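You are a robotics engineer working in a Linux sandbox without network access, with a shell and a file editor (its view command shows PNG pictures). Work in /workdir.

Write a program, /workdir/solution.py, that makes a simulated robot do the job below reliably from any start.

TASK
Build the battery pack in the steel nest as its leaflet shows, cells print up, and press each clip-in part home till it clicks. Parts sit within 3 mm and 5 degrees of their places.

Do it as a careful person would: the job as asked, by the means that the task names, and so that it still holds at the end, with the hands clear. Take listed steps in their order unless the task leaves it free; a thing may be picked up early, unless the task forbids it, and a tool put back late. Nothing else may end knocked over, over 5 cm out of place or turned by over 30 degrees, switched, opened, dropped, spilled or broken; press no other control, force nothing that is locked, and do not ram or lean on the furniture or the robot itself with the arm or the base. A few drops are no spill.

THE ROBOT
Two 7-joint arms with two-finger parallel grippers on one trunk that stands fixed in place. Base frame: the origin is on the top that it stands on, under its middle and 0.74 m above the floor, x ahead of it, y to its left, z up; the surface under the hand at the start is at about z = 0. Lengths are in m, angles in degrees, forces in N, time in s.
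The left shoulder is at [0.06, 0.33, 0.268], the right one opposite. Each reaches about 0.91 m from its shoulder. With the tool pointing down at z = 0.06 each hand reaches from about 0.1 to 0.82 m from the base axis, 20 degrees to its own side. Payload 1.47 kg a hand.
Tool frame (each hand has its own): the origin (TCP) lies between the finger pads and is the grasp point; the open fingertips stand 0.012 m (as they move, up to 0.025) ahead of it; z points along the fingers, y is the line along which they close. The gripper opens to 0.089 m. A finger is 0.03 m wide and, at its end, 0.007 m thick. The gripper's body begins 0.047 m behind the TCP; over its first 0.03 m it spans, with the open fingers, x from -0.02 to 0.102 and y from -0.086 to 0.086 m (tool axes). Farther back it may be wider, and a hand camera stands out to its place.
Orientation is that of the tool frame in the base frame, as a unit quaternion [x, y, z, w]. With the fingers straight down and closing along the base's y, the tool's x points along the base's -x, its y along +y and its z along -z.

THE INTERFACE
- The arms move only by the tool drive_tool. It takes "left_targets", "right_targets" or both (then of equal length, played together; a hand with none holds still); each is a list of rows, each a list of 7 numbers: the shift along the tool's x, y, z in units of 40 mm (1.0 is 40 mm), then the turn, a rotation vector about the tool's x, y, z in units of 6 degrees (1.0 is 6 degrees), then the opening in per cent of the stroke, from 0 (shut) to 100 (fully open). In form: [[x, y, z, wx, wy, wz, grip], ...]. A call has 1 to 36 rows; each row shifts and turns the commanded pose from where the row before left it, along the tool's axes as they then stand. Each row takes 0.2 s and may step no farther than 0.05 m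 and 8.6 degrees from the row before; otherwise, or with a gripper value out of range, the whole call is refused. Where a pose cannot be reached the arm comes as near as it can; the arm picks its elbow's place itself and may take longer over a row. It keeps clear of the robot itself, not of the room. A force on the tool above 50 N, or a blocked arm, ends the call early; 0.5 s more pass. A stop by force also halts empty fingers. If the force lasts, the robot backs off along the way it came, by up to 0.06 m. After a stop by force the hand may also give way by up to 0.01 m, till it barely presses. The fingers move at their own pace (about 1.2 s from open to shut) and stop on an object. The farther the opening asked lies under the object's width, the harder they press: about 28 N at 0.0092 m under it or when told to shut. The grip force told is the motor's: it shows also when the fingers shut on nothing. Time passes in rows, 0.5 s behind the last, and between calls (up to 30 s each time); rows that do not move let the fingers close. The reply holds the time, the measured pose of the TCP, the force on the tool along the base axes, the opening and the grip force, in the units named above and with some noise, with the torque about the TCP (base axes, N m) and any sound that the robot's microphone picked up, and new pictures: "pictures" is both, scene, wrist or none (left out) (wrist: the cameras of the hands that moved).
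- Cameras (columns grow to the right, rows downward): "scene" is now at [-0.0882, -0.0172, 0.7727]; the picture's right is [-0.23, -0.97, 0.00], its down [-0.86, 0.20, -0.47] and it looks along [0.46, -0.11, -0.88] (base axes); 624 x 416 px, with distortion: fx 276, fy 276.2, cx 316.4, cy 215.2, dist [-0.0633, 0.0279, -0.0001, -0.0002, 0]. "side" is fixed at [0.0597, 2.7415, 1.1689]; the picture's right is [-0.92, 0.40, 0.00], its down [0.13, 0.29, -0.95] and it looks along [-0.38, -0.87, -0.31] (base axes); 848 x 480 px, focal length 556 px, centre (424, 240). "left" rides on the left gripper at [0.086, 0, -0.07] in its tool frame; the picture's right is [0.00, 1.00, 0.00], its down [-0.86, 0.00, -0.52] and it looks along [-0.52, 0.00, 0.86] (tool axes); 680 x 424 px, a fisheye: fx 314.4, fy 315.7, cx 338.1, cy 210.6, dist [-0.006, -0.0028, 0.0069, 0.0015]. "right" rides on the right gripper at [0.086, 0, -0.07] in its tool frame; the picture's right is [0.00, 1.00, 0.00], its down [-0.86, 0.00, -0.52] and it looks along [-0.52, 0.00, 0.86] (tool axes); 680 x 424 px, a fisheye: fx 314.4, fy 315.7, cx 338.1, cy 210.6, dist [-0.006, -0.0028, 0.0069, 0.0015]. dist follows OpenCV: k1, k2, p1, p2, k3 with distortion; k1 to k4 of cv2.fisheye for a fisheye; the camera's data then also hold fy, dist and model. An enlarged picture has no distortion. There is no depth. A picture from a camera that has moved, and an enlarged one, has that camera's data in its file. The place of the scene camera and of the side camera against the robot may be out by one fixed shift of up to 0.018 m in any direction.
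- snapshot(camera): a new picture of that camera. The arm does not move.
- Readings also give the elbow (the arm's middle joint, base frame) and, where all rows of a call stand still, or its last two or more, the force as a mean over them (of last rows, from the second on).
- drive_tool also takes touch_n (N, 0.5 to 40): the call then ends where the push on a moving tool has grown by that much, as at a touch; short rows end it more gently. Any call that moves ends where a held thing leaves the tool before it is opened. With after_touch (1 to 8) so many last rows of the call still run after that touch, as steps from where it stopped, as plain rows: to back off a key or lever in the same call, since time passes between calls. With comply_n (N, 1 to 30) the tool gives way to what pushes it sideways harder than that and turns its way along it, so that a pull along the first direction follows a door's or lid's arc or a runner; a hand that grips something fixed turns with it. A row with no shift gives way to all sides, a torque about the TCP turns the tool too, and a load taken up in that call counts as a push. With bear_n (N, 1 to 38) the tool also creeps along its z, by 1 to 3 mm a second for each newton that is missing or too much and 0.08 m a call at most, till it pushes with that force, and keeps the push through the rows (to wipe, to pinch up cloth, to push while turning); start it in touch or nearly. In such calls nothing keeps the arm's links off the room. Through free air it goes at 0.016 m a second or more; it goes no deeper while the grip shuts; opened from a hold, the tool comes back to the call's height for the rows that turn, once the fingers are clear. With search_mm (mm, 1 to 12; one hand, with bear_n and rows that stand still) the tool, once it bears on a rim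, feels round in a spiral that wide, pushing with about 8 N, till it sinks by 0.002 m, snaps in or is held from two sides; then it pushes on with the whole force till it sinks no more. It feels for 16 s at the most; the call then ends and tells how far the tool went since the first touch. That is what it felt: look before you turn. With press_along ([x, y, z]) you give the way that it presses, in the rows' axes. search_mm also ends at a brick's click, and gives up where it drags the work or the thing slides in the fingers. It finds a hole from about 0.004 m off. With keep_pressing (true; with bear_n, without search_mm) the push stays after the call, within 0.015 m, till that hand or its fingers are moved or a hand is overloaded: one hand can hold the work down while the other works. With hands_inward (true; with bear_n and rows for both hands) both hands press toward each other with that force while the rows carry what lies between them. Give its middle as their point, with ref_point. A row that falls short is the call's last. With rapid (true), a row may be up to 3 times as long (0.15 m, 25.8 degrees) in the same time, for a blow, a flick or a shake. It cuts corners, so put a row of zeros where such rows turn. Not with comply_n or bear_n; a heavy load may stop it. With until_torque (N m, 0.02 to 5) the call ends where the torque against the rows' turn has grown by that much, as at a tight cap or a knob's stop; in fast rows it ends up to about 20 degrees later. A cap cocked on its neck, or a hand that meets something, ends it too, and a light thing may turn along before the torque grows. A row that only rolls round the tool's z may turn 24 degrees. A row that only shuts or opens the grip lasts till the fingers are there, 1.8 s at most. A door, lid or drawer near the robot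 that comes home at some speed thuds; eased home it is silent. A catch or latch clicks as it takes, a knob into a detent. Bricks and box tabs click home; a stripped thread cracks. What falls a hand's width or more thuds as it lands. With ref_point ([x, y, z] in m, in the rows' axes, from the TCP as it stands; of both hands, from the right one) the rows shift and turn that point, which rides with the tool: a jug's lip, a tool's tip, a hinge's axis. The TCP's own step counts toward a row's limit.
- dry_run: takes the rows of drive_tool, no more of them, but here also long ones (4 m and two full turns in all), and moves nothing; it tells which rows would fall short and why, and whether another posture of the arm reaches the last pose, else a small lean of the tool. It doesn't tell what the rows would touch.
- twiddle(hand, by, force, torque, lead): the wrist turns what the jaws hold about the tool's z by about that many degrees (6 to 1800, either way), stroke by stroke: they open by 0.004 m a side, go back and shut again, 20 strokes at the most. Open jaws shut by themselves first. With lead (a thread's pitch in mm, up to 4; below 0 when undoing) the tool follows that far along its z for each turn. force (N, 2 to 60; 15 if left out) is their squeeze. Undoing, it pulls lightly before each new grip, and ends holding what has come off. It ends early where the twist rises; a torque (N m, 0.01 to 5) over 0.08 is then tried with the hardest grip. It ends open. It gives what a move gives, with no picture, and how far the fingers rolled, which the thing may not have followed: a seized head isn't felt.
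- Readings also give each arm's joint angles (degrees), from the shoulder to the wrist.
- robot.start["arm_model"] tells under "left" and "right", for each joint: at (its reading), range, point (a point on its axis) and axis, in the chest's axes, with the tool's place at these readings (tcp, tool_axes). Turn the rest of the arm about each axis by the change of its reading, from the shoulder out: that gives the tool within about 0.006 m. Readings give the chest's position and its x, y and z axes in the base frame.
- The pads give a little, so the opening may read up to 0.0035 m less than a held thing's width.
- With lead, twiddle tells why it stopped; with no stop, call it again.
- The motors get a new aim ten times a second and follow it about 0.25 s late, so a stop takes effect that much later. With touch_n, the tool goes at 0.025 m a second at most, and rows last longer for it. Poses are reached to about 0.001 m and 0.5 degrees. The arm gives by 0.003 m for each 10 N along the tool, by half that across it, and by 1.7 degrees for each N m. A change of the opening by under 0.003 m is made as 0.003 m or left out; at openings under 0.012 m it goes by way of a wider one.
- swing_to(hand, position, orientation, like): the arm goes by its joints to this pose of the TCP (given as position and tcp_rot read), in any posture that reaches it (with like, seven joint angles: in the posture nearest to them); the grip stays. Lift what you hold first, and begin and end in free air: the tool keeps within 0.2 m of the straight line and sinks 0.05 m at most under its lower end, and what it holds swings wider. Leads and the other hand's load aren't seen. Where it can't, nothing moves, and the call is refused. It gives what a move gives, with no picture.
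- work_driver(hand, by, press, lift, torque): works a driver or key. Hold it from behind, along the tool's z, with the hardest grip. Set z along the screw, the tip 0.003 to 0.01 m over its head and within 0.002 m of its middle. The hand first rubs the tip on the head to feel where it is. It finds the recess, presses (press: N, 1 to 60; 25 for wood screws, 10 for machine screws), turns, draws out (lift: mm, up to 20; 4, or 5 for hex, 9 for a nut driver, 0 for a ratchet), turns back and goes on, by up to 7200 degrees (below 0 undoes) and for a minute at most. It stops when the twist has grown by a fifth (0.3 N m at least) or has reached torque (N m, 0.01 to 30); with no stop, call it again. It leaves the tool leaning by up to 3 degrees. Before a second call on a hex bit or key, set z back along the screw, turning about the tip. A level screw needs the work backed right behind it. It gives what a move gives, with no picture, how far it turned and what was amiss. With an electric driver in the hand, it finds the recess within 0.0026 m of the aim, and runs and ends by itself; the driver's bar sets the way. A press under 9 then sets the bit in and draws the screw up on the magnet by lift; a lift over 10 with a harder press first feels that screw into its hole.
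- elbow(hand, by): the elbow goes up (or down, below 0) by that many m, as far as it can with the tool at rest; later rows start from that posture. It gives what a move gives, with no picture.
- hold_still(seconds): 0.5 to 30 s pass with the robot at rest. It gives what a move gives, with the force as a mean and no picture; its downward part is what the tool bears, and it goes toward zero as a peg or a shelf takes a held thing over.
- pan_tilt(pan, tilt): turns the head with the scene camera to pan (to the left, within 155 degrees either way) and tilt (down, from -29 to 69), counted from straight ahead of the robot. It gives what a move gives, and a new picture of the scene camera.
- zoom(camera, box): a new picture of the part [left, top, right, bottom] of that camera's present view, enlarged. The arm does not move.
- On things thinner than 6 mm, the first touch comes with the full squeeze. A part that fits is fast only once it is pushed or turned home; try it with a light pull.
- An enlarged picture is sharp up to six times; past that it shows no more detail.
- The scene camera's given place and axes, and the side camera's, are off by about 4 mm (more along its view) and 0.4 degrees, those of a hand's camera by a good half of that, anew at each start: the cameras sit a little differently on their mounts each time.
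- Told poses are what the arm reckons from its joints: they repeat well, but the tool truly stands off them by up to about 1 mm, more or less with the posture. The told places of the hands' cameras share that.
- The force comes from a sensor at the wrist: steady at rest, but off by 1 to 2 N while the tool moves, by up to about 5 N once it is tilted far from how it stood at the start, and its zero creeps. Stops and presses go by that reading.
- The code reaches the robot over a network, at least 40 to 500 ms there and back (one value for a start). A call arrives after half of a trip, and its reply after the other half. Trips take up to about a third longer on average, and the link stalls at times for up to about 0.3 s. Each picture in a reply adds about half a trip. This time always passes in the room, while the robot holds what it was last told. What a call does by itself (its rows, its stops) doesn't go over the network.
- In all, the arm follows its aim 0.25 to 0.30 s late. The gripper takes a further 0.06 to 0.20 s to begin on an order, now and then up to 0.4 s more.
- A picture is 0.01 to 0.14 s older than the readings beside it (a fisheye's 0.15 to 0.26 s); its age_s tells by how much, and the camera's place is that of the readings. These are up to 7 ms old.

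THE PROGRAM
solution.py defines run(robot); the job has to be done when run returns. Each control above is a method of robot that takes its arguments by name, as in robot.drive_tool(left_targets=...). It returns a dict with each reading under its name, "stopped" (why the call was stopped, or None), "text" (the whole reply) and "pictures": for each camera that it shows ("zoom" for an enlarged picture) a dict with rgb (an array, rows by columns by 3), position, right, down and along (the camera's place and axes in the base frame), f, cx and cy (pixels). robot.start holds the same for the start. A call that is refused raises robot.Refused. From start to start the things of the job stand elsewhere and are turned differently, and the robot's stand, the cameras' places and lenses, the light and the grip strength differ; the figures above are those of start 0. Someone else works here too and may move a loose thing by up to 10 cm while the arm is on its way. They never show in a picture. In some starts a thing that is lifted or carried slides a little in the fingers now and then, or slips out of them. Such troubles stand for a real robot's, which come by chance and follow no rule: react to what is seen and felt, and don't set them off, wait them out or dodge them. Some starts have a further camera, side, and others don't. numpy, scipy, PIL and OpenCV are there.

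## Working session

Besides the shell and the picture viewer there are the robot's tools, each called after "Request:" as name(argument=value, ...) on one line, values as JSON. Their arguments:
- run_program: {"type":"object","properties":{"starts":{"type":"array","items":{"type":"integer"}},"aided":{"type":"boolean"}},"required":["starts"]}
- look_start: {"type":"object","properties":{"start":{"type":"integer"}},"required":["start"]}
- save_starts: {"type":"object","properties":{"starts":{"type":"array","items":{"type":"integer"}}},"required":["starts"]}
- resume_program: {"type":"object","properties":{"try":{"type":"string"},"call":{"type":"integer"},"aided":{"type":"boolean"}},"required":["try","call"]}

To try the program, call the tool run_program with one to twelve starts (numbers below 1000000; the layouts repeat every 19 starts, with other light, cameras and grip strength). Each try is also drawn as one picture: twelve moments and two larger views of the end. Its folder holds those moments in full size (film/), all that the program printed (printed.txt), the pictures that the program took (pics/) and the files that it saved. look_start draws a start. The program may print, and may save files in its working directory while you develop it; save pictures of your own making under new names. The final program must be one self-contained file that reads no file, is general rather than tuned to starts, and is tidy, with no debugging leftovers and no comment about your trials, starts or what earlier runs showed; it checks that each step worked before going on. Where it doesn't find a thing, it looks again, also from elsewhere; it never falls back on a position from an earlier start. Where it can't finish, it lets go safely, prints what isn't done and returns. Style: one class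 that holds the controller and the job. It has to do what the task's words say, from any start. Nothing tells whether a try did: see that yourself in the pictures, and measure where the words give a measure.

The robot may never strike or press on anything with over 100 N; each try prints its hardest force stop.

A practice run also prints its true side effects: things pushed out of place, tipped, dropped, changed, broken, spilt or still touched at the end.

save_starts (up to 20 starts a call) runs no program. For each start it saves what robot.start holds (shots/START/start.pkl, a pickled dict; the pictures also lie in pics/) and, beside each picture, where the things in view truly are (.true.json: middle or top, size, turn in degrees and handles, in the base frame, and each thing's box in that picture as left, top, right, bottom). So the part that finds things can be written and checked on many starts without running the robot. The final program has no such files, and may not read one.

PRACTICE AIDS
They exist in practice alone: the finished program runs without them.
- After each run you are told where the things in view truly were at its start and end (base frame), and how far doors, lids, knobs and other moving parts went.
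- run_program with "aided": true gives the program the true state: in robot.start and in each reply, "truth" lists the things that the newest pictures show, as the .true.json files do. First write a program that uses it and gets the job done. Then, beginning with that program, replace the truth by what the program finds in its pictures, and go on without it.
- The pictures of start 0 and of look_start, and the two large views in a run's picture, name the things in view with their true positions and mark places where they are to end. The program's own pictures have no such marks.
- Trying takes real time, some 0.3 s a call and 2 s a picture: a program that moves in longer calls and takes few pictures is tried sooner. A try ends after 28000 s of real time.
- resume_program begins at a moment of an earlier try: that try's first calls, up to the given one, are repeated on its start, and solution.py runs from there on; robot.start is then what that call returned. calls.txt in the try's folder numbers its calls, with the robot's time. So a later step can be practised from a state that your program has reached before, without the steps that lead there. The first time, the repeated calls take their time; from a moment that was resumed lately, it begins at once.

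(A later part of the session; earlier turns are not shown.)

```bash
cd /workdir/dev; cat src/20_pictures* src/30_class* src/40_arm*
```

```text
# ---------------------------------------------------------------------------------- pictures

# How far a fit may move a pose or a camera: three shifts and three turns.
FREE = (20, 20, 20, 20, 20, 20)
LEVEL = (20, 20, 2, 0.03, 0.03, 20)
FIXED = (0.001,) * 6
CAMERA_PLAY = (0.3, 0.3, 0.3, 0.25, 0.25, 0.15)
MOUNT_PLAY = (2.5, 2.5, 3, 0.3, 0.3, 0.3)

# The spots, in the kit board's frame, at which a camera looks to take in the board and the table round it.
SURVEY_TILES = np.array([[-240, -120, 0], [-240, 140, 0], [0, 140, 0], [240, 140, 0], [240, -120, 0], [0, -120, 0]])

# Each colour as it looks beside the kit board: its ranges of hue, of saturation and of brightness.
USUAL_WHITE = np.array([0.78, 0.75, 0.71], np.float32)
ANY_HUE = (-200, 200)
TINTS = {
    "black": (ANY_HUE, (-1, 0.10), (0, 0.72)), "grey": (ANY_HUE, (-1, 0.10), (0.45, 0.88)),
    "steel": (ANY_HUE, (-1, 0.09), (0.65, 2)), "white": (ANY_HUE, (-1, 0.08), (0.70, 2)),
    "beige": (ANY_HUE, (-1, 0.06), (0.75, 1.2)), "blue": ((-152, -136), (0.28, 1), (0.55, 2)),
    "green": ((132, 160), (0.12, 1), (0.45, 1.1)), "pink": ((-34, -12), (0.10, 0.2), (0.70, 2)),
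    "red": ((-9, 6), (0.24, 1), (0.45, 2)), "orange": ((19, 31), (0.25, 1), (0.55, 2)),
    "copper": ((18, 55), (0.10, 1), (0.35, 2)), "amber": ((35, 46), (0.20, 1), (0.60, 2)),
    "gold": ((40, 54), (0.18, 1), (0.45, 2)), "yellow": ((45, 55), (0.25, 1), (0.55, 2)),
}


def likeness(tones, colour):
    """How well each tone, given relative to the kit board's, passes for the colour: 0 to 1."""
    red, green, blue = np.moveaxis(tones, -1, 0)
    chroma, brightness = red - (green + blue) / 2 + 0.866j * (green - blue), tones.max(-1)
    values, result = (np.angle(chroma, deg=True), np.abs(chroma) / brightness, brightness), 1
    for value, (low, high), ramp in zip(values, TINTS[colour], (8, 0.05, 0.12)):
        result = result * np.clip(1 + np.minimum(value - low, high - value) / ramp, 0, 1)
    return result.astype(np.float32)


def camera_pose(picture):
    axes = np.transpose([picture["right"], picture["down"], picture["along"]])
    return pose(1000 * np.array(picture["position"]), Rotation.from_matrix(axes).as_matrix())


def pixels(view, seen):
    """Where points, given in the camera's frame, lie in an enlarged picture."""
    return seen[..., :2] / np.maximum(seen[..., 2:], 1) * view.f + view.centre


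def tones_at(view, at, blur):
    """The blurred picture's colours at a grid of places, scaled so that steps in dark and bright parts count alike."""
    level = max(0, round(2 * np.log2(blur / 0.8)))
    shrink = 2 ** max(0, (level - 1) // 2)
    if level not in view.cache:
        image = cv2.GaussianBlur(np.sqrt(view.rgb.astype(np.float32) / 255 + 0.002), (0, 0), 0.8 * 2 ** (level / 2))
        view.cache[level] = np.uint16(60000 * image[::shrink, ::shrink])
    at = np.float32(at / shrink)
    tones = cv2.remap(view.cache[level], at[..., 0], at[..., 1], cv2.INTER_LINEAR, borderMode=cv2.BORDER_REPLICATE)
    return tones / np.float32(60000)


def in_picture(view, at):
    return np.all((at > 4) & (at < np.array(view.rgb.shape[1::-1]) - 5), axis=-1)


def edges_across(view, at, normals, step):
    """Looks for steps in colour along each normal: their offsets, in steps, and their strengths."""
    offsets = np.arange(-8, 9)
    line = at[:, None] + step * offsets[:, None] * normals[:, None]
    sideways = 2 * step * normals[:, None, ::-1] * [1, -1]
    profile = sum(tones_at(view, line + k * sideways, 0.6 * step) for k in (-1, 0, 1)) / 3
    slope = norm(profile[:, 2:] - profile[:, :-2], axis=2)
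    before, here, after = slope[:, :-2], slope[:, 1:-1], slope[:, 2:]
    fine = np.clip(0.5 * (before - after) / np.minimum(before - 2 * here + after, -1e-9), -0.5, 0.5)
    return offsets[2:-2] + fine, ((here >= before) & (here > after)) * here ** 2 / (here ** 2 + 0.02 ** 2)


def edge_maps(image):
    """For eight directions of the normal: how much of an edge each pixel is."""
    dx, dy = (cv2.Sobel(image, cv2.CV_32F, *order) / 8 for order in ((1, 0), (0, 1)))
    xx, xy, yy = (np.sum(a * b, axis=2) for a, b in ((dx, dx), (dx, dy), (dy, dy)))
    energy = xx + yy + 1e-9
    angles = np.arange(8) * np.pi / 8
    shares = [(xx * np.cos(a) ** 2 + xy * np.sin(2 * a) + yy * np.sin(a) ** 2) / energy for a in angles]
    maps = [energy / (energy + 0.025 ** 2) * share ** 4 for share in shares]
    return [cv2.GaussianBlur(m.astype(np.float32), (0, 0), 0.6) for m in maps]


def outline_seen(edges, eye):
    """Where the edges appear from the eye, allowing for their bevels; which face it; which are silhouette."""
    sight = unit(eye - edges.points)
    first, second = np.sum(sight * edges.first, axis=1), np.sum(sight * edges.second, axis=1)
    outward, grazing = unit(edges.first + edges.second), unit(np.cross(edges.along, sight))
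    grazing *= np.sign(np.sum(grazing * outward, axis=1))[:, None]
    silhouette = first * second < 0
    bulge = np.where(silhouette[:, None], grazing, outward)
    points = edges.points + edges.bevel * (bulge - edges.first - edges.second)
    return points, np.maximum(first, second) > 0.03, silhouette


def sketch_of(shape):
    """A few edge points of the shape, followed by a few face points, and from which sides each of them shows."""
    if not hasattr(shape, "sketch"):
        edges = np.linspace(0, len(shape.edges.points) - 1, 150).astype(int)
        faces = np.linspace(0, len(shape.faces.points) - 1, 70).astype(int)
        points = np.vstack([shape.edges.points[edges], shape.faces.points[faces]])
        sights = unit(lattice(*[(-1, -0.35, 0.35, 1)] * 3))
        sides = shape.edges.first, shape.edges.second
        colours, colour_index = np.unique(shape.faces.colours[faces], return_inverse=True)
        shape.sketch = Record(
            points=points, ahead=shape.edges.points[edges] + shape.edges.along[edges], middle=shape.middle,
            sights=sights, normals=[np.vstack([side[edges], shape.faces.normals[faces]]) for side in sides],
            shown=np.array([~hidden(shape.planes, points, shape.middle + 400 * sight) for sight in sights]),
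            areas=shape.faces.areas[faces], colours=colours, colour_index=colour_index)
    return shape.sketch


def cast_sketch(sketch, poses, eye, height):
    """Casts the sketch, in each of the poses, from the eye on to a level plane.

    Gives for each point the map that it is to be looked up in (eight edge directions, then the
    colours), its place and its weight.
    """
    rays, count = [carry(poses, points) - eye for points in (sketch.points, sketch.ahead)], len(sketch.ahead)
    cast, ahead = (eye[:2] + ray[..., :2] * ((height - eye[2]) / ray[..., 2:]) for ray in rays)
    along = ahead - cast[:, :count]
    directions = np.round(np.arctan2(along[..., 0], -along[..., 1]) * 8 / np.pi).astype(int) % 8
    sight = unit(carry(inv(poses), eye[None])[:, 0] - sketch.middle)
    first, second = (sight @ normals.T for normals in sketch.normals)
    weights = sketch.shown[np.argmax(sight @ sketch.sights.T, axis=1)] * (np.maximum(first, second) > 0.1)
    edges = weights[:, :count] * np.where(first * second < 0, 1, 0.4)[:, :count] * np.minimum(np.hypot(*along.T).T, 1)
    faces = weights[:, count:] * np.maximum(first[:, count:], 0) * sketch.areas
    weights = [share * group / (group.sum(1, keepdims=True) + 1e-6) for group, share in ((edges, 0.7), (faces, 0.3))]
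    return np.c_[directions, np.tile(8 + sketch.colour_index, (len(poses), 1))], cast, np.hstack(weights)
class PackBuilder:
    """Drives the robot, keeps track of what lies where, and does the job."""

    def __init__(self, robot):
        self.robot = robot
        self.reading = robot.start
        self.chest = pose(1000 * np.array(robot.start["chest position"]), np.transpose(robot.start["chest axes"]))
        self.aim = {hand: self.tool(hand) for hand in HANDS}
        self.agreed = dict.fromkeys(HANDS, 1)
        self.opening = dict.fromkeys(HANDS, FULL_OPENING)
        self.mount = {hand: inv(self.aim[hand]) @ camera_pose(robot.start["pictures"][hand]) for hand in HANDS}
        self.calibrated = set()
        self.whites = {hand: [] for hand in HANDS}
        self.working = None
        self.load = None
        self.board = None
        self.nest = None
        self.clicks = 0
        self.popped = False
        self.bumps = []
        self.parts = [Record(kind=kind, seat=pose(place), clips=clips, home=False, pose=None, last_seen=None,
                             rivals=[], missed_at=[], failed=[]) for kind, place, clips in STEPS]

    # ------------------------------------------------------------------------------- the arms

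    def call(self, control, **arguments):
        """Calls one of the robot's controls, keeps its readings and counts the clicks, less what popped off."""
        self.reading = getattr(self.robot, control)(**arguments)
        heard = self.reading["text"].partition("heard:")[2].partition("\n")[0]
        self.clicks += heard.count("snap") + heard.count("click") - heard.count("pop")
        self.popped |= "pop" in heard

    def tool(self, hand):
        """The pose of the tool as the arm last told it."""
        return pose(1000 * np.array(self.reading[hand + "_position"]),
                    Rotation.from_quat(self.reading[hand + "_tcp_rot"]).as_matrix())

    def joints(self, hand):
        return np.array(self.reading[hand + "_joint angles"])

    def gap(self, hand):
        return 1000 * self.reading[hand + "_opening"]

    def force(self, hand):
        return np.array(self.reading[hand + "_wrist_force"])

    def column(self, hand):
        """Where the arm's column stands on the table."""
        return carry(self.chest, 1000 * np.array(self.robot.start["arm_model"][hand]["point"][:1]))[0] * [1, 1, 0]

    def forward(self, hand, joints):
        """For each row of joint angles: the tool's pose and the places and axes of the joints."""
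        model = self.robot.start["arm_model"][hand]
        frames = np.tile(self.chest, (len(joints), 1, 1))
        places, axes = [], []
        turns = (joints - model["at"]).T
        for point, axis, turn in zip(1000 * np.array(model["point"]), unit(np.array(model["axis"])), turns):
            places.append(carry(frames, point[None])[:, 0])
            axes.append(frames[:, :3, :3] @ axis)
            step = np.tile(np.eye(4), (len(joints), 1, 1))
            step[:, :3, :3] = Rotation.from_rotvec(np.outer(turn, axis), degrees=True).as_matrix()
            step[:, :3, 3] = point - step[:, :3, :3] @ point
            frames = frames @ step
        tool = pose(1000 * np.array(model["tcp"]), Rotation.from_matrix(np.transpose(model["tool_axes"])).as_matrix())
        return frames @ tool, np.stack(places, 1), np.stack(axes, 1)

    def solve(self, hand, goals, joints):
        """Joint angles that reach the goals, found from the given ones, and how awkward each posture is."""
        low, high = np.transpose(self.robot.start["arm_model"][hand]["range"])
        joints = joints.copy()
        for sweep in range(32):
            tools, places, axes = self.forward(hand, joints)
            twist = Rotation.from_matrix(goals[:, :3, :3] @ np.swapaxes(tools[:, :3, :3], 1, 2)).as_rotvec()
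            error = np.hstack([(goals - tools)[:, :3, 3] / 300, twist])
            slopes = np.dstack([np.cross(axes, tools[:, None, :3, 3] - places) / 300, axes])
            free = np.clip(np.minimum(joints - low, high - joints) / 25, 0.05, 1) ** 2
            free[:, 6] = 1
            wish = -np.radians(joints) * [0, 0, 0.15, 0, 0.05, 0, 0] * free * (sweep < 24)
            weighted = slopes * free[:, :, None]
            rest = error - np.einsum("nj,njk->nk", wish, slopes)
            pull = np.linalg.solve(np.swapaxes(slopes, 1, 2) @ weighted + 1e-3 * np.eye(6), rest[..., None])
            step = wish + (weighted @ pull)[..., 0]
            joints += np.degrees(step / np.maximum(1, np.abs(step).max(1, keepdims=True) / 0.5))
            joints[:, 6] = (joints[:, 6] + 180) % 360 - 180
            joints[:, :6] = np.clip(joints[:, :6], low[:6] + 1, high[:6] - 1)
        room = np.minimum(joints - low, high - joints)
        forearm = np.linspace(places[:, 3, :2], places[:, 4, :2], 8)
        cost = (np.sum(np.maximum(0, 1 - room / 18) ** 2, axis=1) * 2 + np.sum((joints[:, [2, 4]] / 130) ** 2, axis=1)
                + np.maximum(0, 1 - joints[:, 3] / 55) * 4 + np.maximum(0, 1 - (places[:, 4, 2] - 60) / 60) * 4)
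        clear = np.all([norm(forearm - (x, y), axis=2).min(0) > radius + 70 for x, y, radius, _ in HEAD_POSTS], axis=0)
        return joints, np.where((norm(error, axis=1) < 0.004) & (room[:, [3, 6]].min(1) > 3) & clear, cost, np.inf)

    def postures(self, hand, goals):
        """The most natural posture for each goal and its awkwardness, infinite where there is none."""
        model = self.robot.start["arm_model"][hand]
        side = np.sign(model["axis"][0][2])
        outward = goals[:, :3, 3] - 200 * goals[:, :3, 2] - self.column(hand)
        bearing = side * np.degrees(np.arctan2(outward[:, 1], outward[:, 0]))
        best, cost = np.zeros((len(goals), 7)), np.full(len(goals), np.inf)
        for seed in POSTURE_SEEDS:
            todo = np.flatnonzero(cost > 1.0)
            if len(todo):
                joints, trial = self.solve(hand, goals[todo], seed + np.outer(bearing[todo], np.eye(7)[0]))
                better = trial < cost[todo]
                best[todo[better]], cost[todo[better]] = joints[better], trial[better]
        return best, cost

    def rows(self, hand, waypoints, step, turn):
        """The rows that take the commanded pose through the waypoints."""
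        rows, last = [], self.aim[hand]
        for goal in waypoints:
            shift, twist = goal[:3, 3] - last[:3, 3], turn_between(last, goal)
            count = int(max(1, np.ceil(norm(shift) / step), np.ceil(norm(twist) / turn)))
            for k in range(count):
                along = blend(last, goal, k / count)[:3, :3].T @ shift
                rows.append([*map(float, along / count / 40), *map(float, twist / count / 6),
                             float(np.clip(100 * self.opening[hand] / FULL_OPENING, 0, 100))])
            last = goal
        return rows

    def rehearse(self, hand, waypoints):
        """What the robot says to these waypoints, without moving."""
        try:
            return self.robot.dry_run(**{hand + "_targets": self.rows(hand, waypoints, 1000, 170)})["text"]
        except self.robot.Refused:
            return "would fall short"

    def drive(self, hand, waypoints, step=40.0, turn=8.0, **options):
        """Moves the tool through the waypoints. False if a touch or anything else ended the move early.

        Rows count from the commanded pose, which the arm doesn't tell, so it is tracked here and
        averaged against the readings.
        """
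        rows = self.rows(hand, waypoints, step, turn)
        for first in range(0, len(rows), 36):
            self.call("drive_tool", **{hand + "_targets": rows[first:first + 36]}, **options)
            if self.reading["stopped"]:
                break
        told, goal = self.tool(hand), waypoints[-1]
        astray = norm((told - goal)[:3, 3]) > 2 or norm(turn_between(told, goal)) > 1
        far = norm((goal - self.aim[hand])[:3, 3]) > 100
        self.agreed[hand] = 1 if self.reading["stopped"] or astray or far else min(self.agreed[hand] + 1, 4)
        self.aim[hand] = blend(goal, told, 1 / self.agreed[hand])
        return not self.reading["stopped"] and norm((told - goal)[:3, 3]) < 5 and norm(turn_between(told, goal)) < 3

    def set_opening(self, hand, opening):
        if opening != self.opening[hand]:
            self.opening[hand] = opening
            self.call("drive_tool", **{hand + "_targets": self.rows(hand, [self.aim[hand]], 40, 8)})

    def leeway(self, hand, points):
        """How far each set of points stays from the robot's own columns, its other arm and its head's pole."""
        arms = [np.add(OWN_POSTS if other == hand else OTHER_ARM_POSTS, [*self.column(other), 0]) for other in HANDS]
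        gaps = [np.hypot(norm(points[..., :2] - (x, y), axis=-1), np.maximum(0, points[..., 2] - top)) - radius
                for x, y, radius, top in np.vstack([HEAD_POSTS, *arms])]
        return np.min(gaps, axis=(0, -1))

    def route(self, hand, goal, joints):
        """Waypoints that take the hand and its load to the goal: round the robot itself and over all on the table."""
        start, column = self.aim[hand], self.column(hand)
        swing = joints - self.joints(hand)
        count = int(np.clip(max(norm((goal - start)[:3, 3]) / 36, np.abs(swing).max() / 7.5), 2, 26))
        path, places, _ = self.forward(hand, np.linspace(self.joints(hand), joints, count + 1))
        wrists = places[:, 5] - path[:, :3, 3]
        path[0], path[-1] = start, goal
        line = np.linspace(start[:3, 3], goal[:3, 3], count + 1) - column
        radii = norm(line[:, :2], axis=1)
        bearings = np.linspace(*np.arctan2(line[[0, -1], 1], line[[0, -1], 0]), count + 1)
        outward = np.c_[np.cos(bearings), np.sin(bearings), 0 * bearings]
        path[:, :2, 3] = (column + outward * np.maximum(radii, min(280, radii[0], radii[-1]))[:, None])[:, :2]
        path[:, 2, 3] = line[:, 2]
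        points = np.vstack([hand_points(self.opening[hand])] + [body.corners for body in self.load_solids()])
        away = unit(X + outward * (outward[:, 1:2] * column[1] > 0))
        for _ in range(20):
            folded = norm((path[:, :3, 3] + wrists - column)[:, :2], axis=1) < 175
            cramped = folded | (self.leeway(hand, carry(path, points)) < 35)
            path[cramped, :3, 3] += 12 * away[cramped]
        path = np.array([start, *path, goal])
        legs = np.array([[blend(a, b, share) for share in np.linspace(0, 1, 5)] for a, b in zip(path, path[1:])])
        points = carry(legs, points)
        floor = np.maximum(self.relief(20, outskirts=True)(points) + 15, 55)
        needed = np.max(legs[..., 2, 3] + np.max(floor - points[..., 2], axis=-1), axis=1)
        heights = np.max([path[:, 2, 3], np.r_[needed, 0], np.r_[0, needed]], axis=0)
        path[:, 2, 3] = np.minimum(np.maximum.accumulate(heights), np.maximum.accumulate(heights[::-1])[::-1])
        path = [*path, goal]
        return [way for way, last in zip(path, [start, *path]) if way is goal or not np.allclose(way, last, atol=0.01)]

    def follow(self, hand, goal, joints, then=()):
        """Takes the direct route to the goal, if the arm can do that and go on through the further poses."""
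        path, pace = self.route(hand, goal, joints), (25, 6) if self.load else (40, 8)
        if "fall short" in self.rehearse(hand, [*path, *then]):
            return False
        arrived = self.drive(hand, path, *pace)
        if self.reading["stopped"] and (not self.load or self.holding()):
            self.bumps.append(self.tool(hand)[:3, 3])
        return arrived

    def open_space(self, hand, tool, joints):
        """A pose out in the open, with its posture, that is easily reached from this pose and posture."""
        spot = [np.clip(tool[0, 3], 340, 400), tool[1, 3], 240]
        downward = turn_onto(-Z, tool[:3, 2])
        tools = np.array([pose(spot, share * downward) @ pose(turn=tool[:3, :3]) for share in (0, 0.5, 1)])
        postures, cost = self.solve(hand, tools, np.tile(joints, (len(tools), 1)))
        best = np.argmin(cost + np.abs(postures - joints).max(1) / 100)
        return tools[best], postures[best]

    def swing(self, hand, goal, joints):
        """Lifts the hand well off the table and lets the arm find its own way into the posture. False if it can't."""
        self.drive(hand, [shifted(self.aim[hand], max(0, 200 - self.aim[hand][2, 3]) * Z)], 25)
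        if self.tool(hand)[2, 3] < 150:
            return False
        try:
            self.call("swing_to", hand=hand, position=(goal[:3, 3] / 1000).tolist(), like=joints.tolist(),
                      orientation=Rotation.from_matrix(goal[:3, :3]).as_quat().tolist())
        except self.robot.Refused:
            return False
        self.aim[hand], self.agreed[hand] = self.tool(hand), 1
        return not self.reading["stopped"]

    def travel(self, hand, goal, joints, then=()):
        """Brings the tool to the goal, so that it can go on through the further poses. False if it can't.

        If the arm can't take the direct route, it goes by way of the open space before the robot,
        and swings round there if need be. It doesn't try again once it has bumped into something.
        """
        bumps = len(self.bumps)
        if self.follow(hand, goal, joints, then):
            return True
        if len(self.bumps) > bumps or "no clear posture" in self.rehearse(hand, [goal, *then]):
            return False
        in_the_open = self.follow(hand, *self.open_space(hand, self.aim[hand], self.joints(hand)))
        if in_the_open and self.follow(hand, goal, joints, then):
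            return True
        if len(self.bumps) > bumps:
            return False
        return self.swing(hand, *self.open_space(hand, goal, joints)) and self.follow(hand, goal, joints, then)

    def park(self, hand):
        """Moves the hand out to its own side, clear of the work. False if it can't get there."""
        column = self.column(hand)
        spot = column + [105, 385 * np.sign(column[1]), 330]
        goals = np.array([pose(spot, yaw * Z) @ POINTING_DOWN for yaw in range(0, 360, 30)])
        joints, cost = self.postures(hand, goals)
        order = np.argsort(cost + np.abs(joints - self.joints(hand)).max(1) / 100)
        return any(self.travel(hand, goals[k], joints[k]) for k in order[:3])

    def hands(self):
        """Both hands, the working one first."""
        return sorted(HANDS, key=lambda hand: hand != self.working)

    def take_over(self, hand):
        """Makes this the working hand: the other one leaves the table first. False if that one can't."""
        if hand != self.working and self.park(next(other for other in HANDS if other != hand)):
            self.working = hand
            self.calibrate(hand)
        return hand == self.working

    # ------------------------------------------------------------------- what is on the table

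    def scenery(self, without=None):
        """The solids of everything whose place is known, in the base frame."""
        if self.board is None:
            return []
        solids = placed(BOARD_SOLIDS, self.board) + placed(DRAWINGS["nest"], self.nest)
        for part in self.parts:
            if part.pose is not None and part is not without and not (self.load and part is self.load.part):
                solids += placed(DRAWINGS[part.kind], part.pose)
        return solids

    def relief(self, margin, without=None, outskirts=False, columns=False):
        """A function that gives the height of what stands under points, with everything widened by the margin."""
        solids = self.scenery(without)
        if outskirts:
            solids += placed(OUTSKIRTS, self.board) if self.board is not None else UNEXPLORED
        if columns:
            solids += HEAD_POLE + [body for hand in HANDS for body in placed(ARM_COLUMN, pose(self.column(hand)))]
        corners = np.concatenate([np.array([[300.0, 0, 0]])] + [body.corners for body in solids])[:, :2]
        corner = np.maximum(corners.min(0) - margin - 9, [-300, -1100])
        far = np.minimum(corners.max(0) + margin + 9, 900)
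        cell, table = max(0.4, margin / 5), 0 if self.board is None else self.board[2, 3] - KIT_BOARD_THICKNESS
        heights = np.full(np.int32((far - corner) / cell)[::-1], table, np.float32)
        for body in sorted(solids, key=lambda s: s.corners[:, 2].max()):
            outline = cv2.convexHull(np.int32(16 * (body.corners[:, :2] - corner) / cell))
            top = float(body.corners[:, 2].max())
            cv2.fillConvexPoly(heights, outline, top, shift=4)
            if margin > 0:
                cv2.polylines(heights, [outline], True, top, max(1, round(2 * margin / cell)), shift=4)

        def under(points):
            at = np.clip(((points[..., :2] - corner) / cell + 0.5).astype(int), 0, np.array(heights.shape[::-1]) - 1)
            return heights[at[..., 1], at[..., 0]]
        return under
```

```bash
cd /workdir/dev; cat src/50_camera* src/55_match* src/60_find*
```

```text
    # ------------------------------------------------------------------------ taking pictures

    def photo(self, hand, target, radius):
        """An enlarged picture of what lies within the radius of the target, from where the hand is."""
        self.call("hold_still", seconds=0.5)
        lens = self.robot.start["pictures"][hand]
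        seen = carry(inv(self.tool(hand) @ self.mount[hand]), target[None])[0]
        height, width = lens["rgb"].shape[:2]
        half = lens["f"] * max(np.arctan(radius / norm(seen)), np.radians(9))
        middle = [lens["cx"], lens["cy"]] + lens["f"] * np.radians(angle_between(seen, Z)) * unit(seen[:2])
        middle = np.clip(middle, 20, [width - 20, height - 20])
        box = np.clip([middle - half, middle + half], 0, [width, height])
        picture = self.robot.zoom(camera=hand, box=box.ravel().tolist())["pictures"]["zoom"]
        tool = self.tool(hand)
        return Record(hand=hand, tool=tool, camera=tool @ self.mount[hand], rgb=picture["rgb"], cache={},
                      f=picture["f"], centre=np.array([picture["cx"], picture["cy"]]) - 0.5,
                      screens=finger_solids(self.gap(hand)) + HAND_BODY[:1])

    def calibrate(self, hand):
        """Works out from a picture of the open fingers how the camera really sits on the hand, once for each hand."""
        if hand in self.calibrated:
            return
        self.set_opening(hand, FULL_OPENING)
        view = self.photo(hand, self.tool(hand)[:3, 3], 70)
        view.screens = view.screens[len(OPEN_FINGERS.solids):]
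        match = self.fit(OPEN_FINGERS, view.tool, [view], [], 5, FIXED, MOUNT_PLAY)
        if match.edges > 0.68:
            self.mount[hand] = inv(view.tool) @ match.views[0].camera
            self.calibrated.add(hand)

    def balance(self, view):
        """Takes the kit board's colour in the picture as this camera's white."""
        board = SHAPES["kit board"]
        points = board.faces.points[board.faces.normals[:, 2] > 0]
        screens = self.screens(view, placed(DRAWINGS["nest"], self.nest))
        points = points[self.in_sight(board, self.board, view, screens, points)]
        if len(points) > 25:
            at = pixels(view, carry(inv(view.camera) @ self.board, points))
            self.whites[view.hand].append(np.median(tones_at(view, at[None], 1.5)[0], axis=0))

    def white(self, hand):
        return np.median(self.whites[hand] or [USUAL_WHITE], axis=0)

    def vantages(self, hand, target, radius, distance, slant, unlike, facing):
        """The most suitable tool poses from which the hand can look at the target, with their postures and costs."""
        raised = np.clip(np.degrees(np.arctan(radius / distance)) - 7, 0, 17)
        sights = [(0, 0)] + list(itertools.product(range(0, 360, 30), (18, 34, 50)))
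        looking = POINTING_DOWN @ pose(turn=-raised * X)
        cameras = np.array([pose(target, bearing * Z) @ pose(turn=off * Y) @ pose(distance * Z, roll * Z) @ looking
                            for bearing, off in sights for roll in range(0, 360, 45)])
        tools, sights = cameras @ inv(self.mount[hand]), cameras[:, :3, 3] - target
        points = carry(tools, hand_points(FULL_OPENING))
        room, leeway = (points[..., 2] - self.relief(15)(points)).min(1), self.leeway(hand, points)
        within = (points[..., 2] - self.relief(10, outskirts=True)(points)).min(1) > 0
        sight_lines = target + np.linspace(0.2, 0.9, 20)[:, None] * sights[:, None]
        blind = (sight_lines[..., 2] < self.relief(5, columns=True)(sight_lines)).any(1)
        lean = angle_between(tools[:, :3, 2], -Z)
        dislike = ((angle_between(sights, Z) - slant) / 16) ** 2 + (lean / 70) ** 2
        dislike += 6 * blind + 8 * np.exp(-leeway / 25)
        for bump in self.bumps:
            dislike += 30 * np.exp(-norm(tools[:, :3, 3] - bump, axis=1) / 60)
        for view in unlike:
            dislike += 6 * np.maximum(0, 1 - angle_between(sights, view.camera[:3, 3] - target) / 60)
        if facing is not None:
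            dislike += 12 * np.maximum(0, 0.6 - unit(sights) @ facing)
        usable = np.flatnonzero(within & (room > 30) & (leeway > 25) & (lean < 70))
        joints, cost = self.postures(hand, tools[usable])
        cost += dislike[usable] + np.abs(joints - self.joints(hand)).max(1) / 120 + 6 * self.hands().index(hand)
        return [Record(hand=hand, tool=tools[usable[k]], joints=joints[k], cost=cost[k])
                for k in np.argsort(cost)[:8] if np.isfinite(cost[k])]

    def look_at(self, target, radius, distance, slant=0, unlike=(), facing=None):
        """Takes a picture of the target from the place that suits best. None if neither arm finds such a place.

        It is best seen at this slant, from other sides than in the unlike pictures and, with
        facing, from that side.
        """
        places = [place for hand in HANDS
                  for place in self.vantages(hand, target, radius, distance, slant, unlike, facing)]
        for place in sorted(places, key=lambda place: place.cost):
            if self.take_over(place.hand):
                self.set_opening(place.hand, FULL_OPENING)
                if self.travel(place.hand, place.tool, place.joints):
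                    self.calibrate(place.hand)
                    view = self.photo(place.hand, target, radius)
                    if self.board is not None and distance > 250:
                        self.balance(view)
                    return view
        return None

    # --------------------------------------------------------- matching drawings to pictures

    def screens(self, view, others):
        """The planes of all that can hide something in this picture: the hand and the other solids."""
        return planes_of(placed(view.screens, view.tool) + others)

    def in_sight(self, shape, where, view, screens, points):
        """Which of these points of a shape at this pose the picture shows."""
        eye, world = view.camera[:3, 3], carry(where, points)
        shown = in_picture(view, pixels(view, carry(inv(view.camera), world)))
        shown[shown] = ~hidden(shape.planes, points[shown], carry(inv(where), eye[None])[0])
        shown[shown] = ~hidden(screens, world[shown] + 1.5 * unit(eye - world[shown]), eye)
        return shown

    def trace(self, shape, where, view, screens, step):
        """Compares the shape's edges with a picture, in steps of about the given length.

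        Gives the steps in colour that lie across each edge point, how the point moves with the
        shape's and with the camera's pose, and what weight it deserves.
        """
        into_camera = inv(view.camera) @ where
        points, facing, silhouette = outline_seen(shape.edges, inv(into_camera)[:3, 3])
        use = np.flatnonzero(facing & self.in_sight(shape, where, view, screens, shape.edges.points))
        if len(use) < 8:
            return None
        seen = carry(into_camera, points[use])
        at = pixels(view, seen)
        along = pixels(view, seen + 0.1 * shape.edges.along[use] @ into_camera[:3, :3].T) - at
        normals = unit(along[:, ::-1] * [1, -1])
        pixel_step = max(0.7, step * view.f / np.median(seen[:, 2]))
        offsets, strengths = edges_across(view, at, normals, pixel_step)
        slope = np.c_[normals, -np.sum(normals * seen[:, :2], axis=1) / seen[:, 2]] * view.f / seen[:, 2:] / pixel_step
        own = slope @ into_camera[:3, :3]
        length = np.clip(norm(along, axis=1) * seen[:, 2] / view.f / 0.1, 0, 1)
        return Record(offsets=offsets, strengths=strengths, at=at, weight=np.where(silhouette[use], 1, 0.6) * length,
                      by_pose=np.c_[own, np.radians(np.cross(points[use] - shape.middle, own))],
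                      by_camera=-np.c_[slope, np.radians(np.cross(seen, slope))])

    def fit(self, shape, start, views, others, reach, slack=FREE, play=CAMERA_PLAY):
        """Finds the pose near the start at which the shape's edges lie on those in the pictures, and judges it.

        reach is how far the edges may be off; slack is how far the pose may be, and play how far
        each camera's (three shifts, three turns).
        """
        where, centre, views = start, pose(shape.middle), [Record(**vars(view)) for view in views]
        screens = [self.screens(view, others) for view in views]
        firmness = np.r_[slack, np.tile(play, len(views))] ** -2.0
        moved = np.zeros(len(firmness))
        finest = max(0.1, shape.size / 900)
        steps = np.geomspace(max(reach / 3, finest), finest, int(np.log2(max(reach / 3 / finest, 1))) + 2)
        for step in np.r_[steps[0], steps]:
            traces = [(self.trace(shape, where, view, planes, step), own)
                      for view, planes, own in zip(views, screens, np.eye(len(views)))]
            traces = [(t, own) for t, own in traces if t]
            if not traces:
                break
            slopes = np.vstack([np.c_[t.by_pose, np.kron(own, t.by_camera)] for t, own in traces])
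            offsets, strengths, weight = (np.concatenate([getattr(t, key) for t, _ in traces])
                                          for key in ("offsets", "strengths", "weight"))
            change = np.zeros(len(firmness))
            for width in np.geomspace(3, 1, 7):
                share = strengths * np.exp(-0.5 * ((offsets - (slopes @ change)[:, None]) / width) ** 2)
                total = share.sum(1)
                trust = 0.15 * weight * total / (total + 0.2) / width ** 2
                aimed = np.sum(share * offsets, axis=1) / (total + 1e-9)
                change = np.linalg.solve(slopes.T @ (trust[:, None] * slopes) + np.diag(firmness),
                                         slopes.T @ (trust * aimed) - firmness * moved)
            moved += change
            where = where @ centre @ pose(change[:3], change[3:6]) @ inv(centre)
            for view, nudge in zip(views, change[6:].reshape(-1, 6)):
                view.camera = view.camera @ pose(nudge[:3], nudge[3:])
        match = self.judge(shape, where, views, screens)
        match.strain = firmness @ moved ** 2
        return match

    def judge(self, shape, where, views, screens):
        """How well the pictures bear out the shape at this pose."""
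        support, weight = [np.zeros(0)], [np.zeros(0)]
        agreement, area, colours = [np.zeros(0)], [np.zeros(0)], [np.zeros(0, str)]
        faces = shape.faces
        for view, planes in zip(views, screens):
            trace = self.trace(shape, where, view, planes, shape.size / 300)
            if trace:
                support.append(np.max(trace.strengths * np.exp(-0.5 * (trace.offsets / 1.3) ** 2), axis=1))
                weight.append(trace.weight)
            into_camera = inv(view.camera) @ where
            facing = np.sum(unit(inv(into_camera)[:3, 3] - faces.points) * faces.normals, axis=1)
            use = np.flatnonzero((facing > 0.2) & self.in_sight(shape, where, view, planes, faces.points))
            if len(use):
                tones = tones_at(view, pixels(view, carry(into_camera, faces.points[use]))[None], 1.5)[0]
                tones /= self.white(view.hand)
                agreement.append(sum(likeness(tones, c) * (faces.colours[use] == c) for c in set(faces.colours[use])))
                area.append(faces.areas[use] * facing[use])
                colours.append(faces.colours[use])
        support, weight, agreement, area, colours = map(np.concatenate, (support, weight, agreement, area, colours))
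        by_colour = {c: (area[colours == c].sum(), np.average(agreement[colours == c], weights=area[colours == c]))
                     for c in set(colours)}
        return Record(pose=where, views=views, evidence=(support - 0.3) @ weight / (120 * max(1, len(views))),
                      edges=support @ weight / (weight.sum() + 1), colour=agreement @ area / (area.sum() + 1),
                      by_colour=by_colour)

    def flattened(self, view, centre, half, cell):
        """The picture as it falls on the level plane through the centre, and which cells of that it covers."""
        steps = cell * np.arange(-half, half + 1)
        seen = carry(inv(view.camera), centre + np.dstack([*np.meshgrid(steps, steps), np.zeros((len(steps),) * 2)]))
        at = pixels(view, seen)
        blur = 0.45 * cell * view.f / max(seen[half, half, 2], 50)
        return tones_at(view, at, blur), in_picture(view, at) & (seen[..., 2] > 1)

    def search(self, shape, views, centre, span, turns, ground, cell):
        """Tries the shape in all the turns, resting on the ground, within the span of the centre.

        Gives the best score and pose for each turn and level of the ground, the best first.
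        """
        reach, rim = int(np.ceil(span / cell)), int((0.75 * shape.size + 15) / cell)
        around = ground(centre + (span + shape.size / 3) * lattice(*[np.linspace(-1, 1, 21)] * 2, [0]))
        levels, counts = np.unique(4 * np.round(around / 4), return_counts=True)
        floors = [levels[k] for k in np.argsort(-counts) if counts[k] > 4 and levels[k] < 70][:3] or [0]
        rests = np.array([-carry(turns, shape.corners)[..., 2].min(1) + floor for floor in floors]).ravel()
        tries = shifted(np.tile(turns, (len(floors), 1, 1)), centre * [1, 1, 0] + rests[:, None] * Z)
        middle = np.array([*centre[:2], np.median(rests)])
        sketch = sketch_of(shape)
        taken = ground(middle[:2] + np.dstack(np.meshgrid(*[cell * np.arange(-reach, reach + 1)] * 2)))
        scores = np.repeat([np.float32(-0.15) * (taken > floor + 3) for floor in floors], len(turns), axis=0)
        for view in views:
            image, covered = self.flattened(view, middle, reach + rim, cell)
            maps = edge_maps(image) + [likeness(image / self.white(view.hand), colour) for colour in sketch.colours]
            windows = sliding_window_view(np.where(covered, maps, 0.15).astype(np.float32), scores.shape[1:], (1, 2))
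            for first in range(0, len(tries), 400):
                layers, cast, weights = cast_sketch(sketch, tries[first:first + 400], view.camera[:3, 3], middle[2])
                at = np.clip(np.round((cast - middle[:2]) / cell).astype(int) + rim, 0, 2 * rim)
                for k, weight in enumerate(np.float32(weights / len(views))):
                    use = np.flatnonzero(weight)
                    shown = windows[layers[k, use], at[k, use, 1], at[k, use, 0]].reshape(len(use), scores[0].size)
                    scores[first + k] += (weight[use] @ shown).reshape(scores[0].shape)
        row, column = np.unravel_index(scores.reshape(len(tries), -1).argmax(1), scores.shape[1:])
        best, poses = scores.max((1, 2)), shifted(tries, cell * np.c_[column - reach, row - reach, 0 * row])
        return np.sort(best)[::-1], poses[np.argsort(-best)]

    # ------------------------------------------------------------------------- finding things

    def identify(self, part, views, centre, span, tries, guesses=()):
        """The match that explains the pictures best, within the span of the centre or near one of the guesses."""
        shape, others = SHAPES[part.kind], self.scenery(without=part)
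        ground, under = self.relief(0, without=part), planes_of(others)
        starts = []
        for start in self.search(shape, views, centre, span, RESTING[part.kind], ground, shape.size / 22)[1]:
            if all(apart(shape, start, other) > 0.2 * shape.size for other in starts):
                starts.append(start)
            if len(starts) == tries:
                break

        def tried(start):
            match = self.fit(shape, start, views, others, max(3, shape.size / 12), (4, 4, 4, 15, 15, 15))
            body = carry(match.pose, np.vstack([shape.corners, shape.edges.points]))
            sunk = np.mean(inside(under, body + 2 * Z) | (body[:, 2] < -2.5))
            afloat = np.min(body[:, 2] - ground(body)) - 3
            area, agreement = match.by_colour.get(MARKS.get(part.kind), (0, 0))
            match.marked = min(area / 20, 1) * (2 * agreement - 1)
            match.merit = match.evidence + 0.5 * match.colour + 0.25 * match.marked - 2 * sunk - 0.03 * max(0, afloat)
            return match
        best = max(map(tried, [*starts, *guesses]), key=lambda match: match.merit)
        return max([best, *map(tried, twins(shape, best.pose, (X, Y, Z))[1:])], key=lambda match: match.merit)

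    def shows_colour(self, shape, view, place):
        """Whether the picture shows enough of the shape's main colour round the place."""
        image, covered = self.flattened(view, place, 20, 2.0)
        return np.sum(likeness(image / self.white(view.hand), shape.solids[0].colour) * covered) > shape.size / 2

    def leads(self, part, views, places):
        """The likeliest spots for the part round each place that shows its colour, with the picture; the best first."""
        shape, found = SHAPES[part.kind], []
        ground, turns = self.relief(0, without=part, columns=True), RESTING[part.kind]
        turns = turns[np.abs(turns[:, 2, :3]).max(1) > 0.99]
        off_centre = []
        for view in views:
            at = pixels(view, carry(inv(view.camera), places))
            clear = in_picture(view, at) & ~hidden(self.screens(view, []), places, view.camera[:3, 3])
            off_centre.append(np.where(clear, np.abs(at / view.rgb.shape[1::-1] - 0.5).max(1), np.inf))
        for place, offs in zip(places, np.transpose(off_centre)):
            for k in np.argsort(offs)[:1 if offs.min() < 0.3 else 2]:
                if np.isfinite(offs[k]) and self.shows_colour(shape, views[k], place):
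                    scores, poses = self.search(shape, [views[k]], place, 38, turns, ground, max(1.5, shape.size / 30))
                    middles = carry(poses, shape.middle[None])[:, 0]
                    scores = scores - 0.15 * (ground(middles) > self.board[2, 3] + 10)
                    first = np.argmax(scores)
                    elsewhere = norm((middles - middles[first])[:, :2], axis=1) > 0.7 * shape.size
                    second = np.argmax(np.where(elsewhere, scores, -1))
                    found += [(scores[n], middles[n], views[k]) for n in {first, second}]
        return [lead[1:] for lead in sorted(found, key=lambda lead: -lead[0])]

    def doubt(self, part, place):
        """What speaks against the part's lying there: looks in vain, something much like it, or the place itself."""
        doubles = [self.middle_of(other) for other in self.parts
                   if other is not part and other.kind == part.kind and other.pose is not None and not other.home]
        doubles += [carry(self.board, np.array([at]))[0] for at in LOOKALIKES.get(part.kind, [])]
        in_vain, alike_there = (sum(norm((place - other)[:2]) < 0.4 * SHAPES[part.kind].size for other in others)
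                                for others in (part.missed_at, doubles))
        remote = inside(planes_of(placed(OUTSKIRTS, self.board)), np.array([[*place[:2], 40]]))[0]
        return 0.3 * in_vain + 10 * alike_there + 0.4 * remote

    def spot(self, part, views, places):
        """Looks for the part round the places, in pictures from above. False if it stays in doubt.

        The likeliest rough pose becomes the part's, and those that are nearly as likely are kept as its rivals.
        """
        shape, ranked, tried = SHAPES[part.kind], [], []
        for place, view in self.leads(part, views, places):
            repeats = sum(norm(place - other) < 0.4 * shape.size for other in tried)
            if len(tried) < 9 + 2 * len(part.missed_at) and repeats < 2 and self.doubt(part, place) < 1:
                tried.append(place)
                match = self.identify(part, [view], place, 4 + shape.size / 6, 8)
                doubt = self.doubt(part, carry(match.pose, shape.middle[None])[0])
                if match.merit > 0.15 and match.colour > 0.2 and doubt < 1:
                    ranked.append((match.merit + match.colour - doubt, match.pose))
        ranked.sort(key=lambda entry: -entry[0])
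        part.rivals = []
        for rank, where in ranked:
            middles = carry(np.array([where, *part.rivals]), shape.middle[None])[:, 0]
            if rank > ranked[0][0] - 0.35 and np.all(norm((middles[1:] - middles[0])[:, :2], axis=1) > shape.size / 2):
                part.rivals.append(where)
        part.pose = part.rivals.pop(0) if ranked else None
        return bool(ranked) and ranked[0][0] > 1.7 and not part.rivals

    def middle_of(self, part):
        return carry(part.pose, SHAPES[part.kind].middle[None])[0]

    def measure_nest(self, near):
        """The nest's pose, measured from close by. None if it doesn't stand near the given pose."""
        views, pack = [], placed(self.built(), near @ CHASSIS_IN_NEST)
        for _ in range(3):
            views += filter(None, [self.look_at(near[:3, 3] + 15 * Z, 105, 260, 25, views)])
        match = self.fit(SHAPES["nest"], near, views, pack, 6, LEVEL)
        return pose(match.pose[:3, 3], turn_between(np.eye(4), match.pose)[2] * Z) if match.edges > 0.6 else None

    def find_kit(self):
        """Finds the kit board from high up, and then measures the nest on it from close by."""
        for place in np.array([[300.0, y, 0] for y in (-200, -480, 100, -340, -50, 400)]):
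            view = self.look_at(place, 330, 560)
            if view is None:
                continue
            start = self.search(SHAPES["kit"], [view], place, 240, RESTING["kit"], self.relief(0), 6)[1][0]
            match = self.fit(SHAPES["kit"], start, [view], [], 12, LEVEL)
            if match.evidence > 0.6:
                self.board = self.nest = shifted(match.pose, (KIT_BOARD_THICKNESS - match.pose[2, 3]) * Z)
                self.board = self.nest = self.measure_nest(self.nest)
                if self.nest is not None:
                    return True
        return False

    def follow_nest(self):
        """The nest stands loose: finds it again, where it was or else round there, in case it has been pushed."""
        found = self.measure_nest(self.nest)
        view = self.look_at(self.nest[:3, 3], 230, 480) if found is None else None
        if view:
            shape = shape_of(DRAWINGS["nest"] + placed(self.built(), CHASSIS_IN_NEST))
            turns = np.array([pose(turn=yaw * Z) @ pose(turn=self.nest[:3, :3]) for yaw in range(-60, 61, 3)])
            start = self.search(shape, [view], self.nest[:3, 3], 130, turns @ pose(-shape.middle),
                                lambda points: np.full(points.shape[:-1], self.nest[2, 3] + shape.low[2]), 4)[1][0]
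            found = self.measure_nest(self.fit(shape, start, [view], [], 8, LEVEL).pose)
        if found is not None:
            found[2, 3] = self.nest[2, 3]
            if apart(SHAPES["nest"], found, self.nest) > 1.5:
                self.nest = found
        for part in self.parts:
            if part.home:
                part.pose = self.pack() @ part.seat

    def survey(self, parts, slant=0):
        """Looks for the parts all over the kit board and round it. Gives those whose place is still in doubt."""
        tiles = carry(self.board, SURVEY_TILES)
        views = list(filter(None, (self.look_at(tile, 175 + 2 * slant, 420, slant) for tile in tiles)))
        wider = 74 if slant else 0
        places = carry(self.board, lattice(spaced(-330 - wider, 330 + wider, 74), spaced(-270 - wider, 215, 74), [5]))
        easiest_first = sorted(parts, key=lambda part: {"black": 1, "white": 2}.get(DRAWINGS[part.kind][0].colour, 0))
        return [part for part in easiest_first if not self.spot(part, views, places)]

    def examine(self, part):
        """Measures the part from close by, from several sides. False if it isn't where it was thought to be."""
        shape, views, facing = SHAPES[part.kind], [], None
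        centre, distance = self.middle_of(part), max(185, 1.45 * shape.size)
        for attempt in range(5):
            views += filter(None, [self.look_at(centre, shape.size / 2 + 20, distance, 32, views, facing)])
            if attempt == 0 or not views:
                continue
            match = self.identify(part, views[-3:], centre, 10 + shape.size / 8, 8, [part.pose])
            if match.edges < 0.66 or match.colour < 0.45:
                if attempt > 1 and (match.edges < 0.5 or match.colour < 0.3):
                    return False
                continue
            part.pose = self.settled(part, match.pose)
            centre, facing = self.middle_of(part), part.pose[:3, 2]
            if part.kind not in MARKS or match.marked > 0.4 or facing[2] < -0.5 or attempt == 4:
                return True
        return False

    def settled(self, part, where):
        """The measured pose, laid flat if it nearly is and set down on what is under it if it nearly rests there."""
        shape = SHAPES[part.kind]
        where = max(alike(part.kind, where), key=lambda twin: twin[2, 2])
        if apart(shape, where, levelled(shape, where)) < 1.2:
            where = levelled(shape, where)
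        body = carry(where, np.vstack([shape.corners, shape.edges.points]))
        gap = np.min(body[:, 2] - self.relief(0, without=part)(body))
        return shifted(where, -gap * Z) if abs(gap) < 2.5 else where

    def locate(self, part):
        """Finds and measures the part: where it was, else round there, else anywhere."""
        for effort in range(6):
            while part.pose is not None:
                if self.examine(part):
                    part.rivals, part.missed_at = [], []
                    return True
                part.last_seen = self.middle_of(part)
                part.missed_at.append(part.last_seen)
                part.pose = part.rivals.pop(0) if part.rivals else None
            if effort == 0 and part.last_seen is not None:
                view = self.look_at(part.last_seen, 175, 420)
                around = part.last_seen * [1, 1, 0] + lattice(*[spaced(-148, 148, 74)] * 2, [13])
                self.spot(part, [view] if view else [], around)
            if part.pose is None and effort < 5:
                self.survey([part], (0, 0, 25, 0, 35)[effort])
        return False
```

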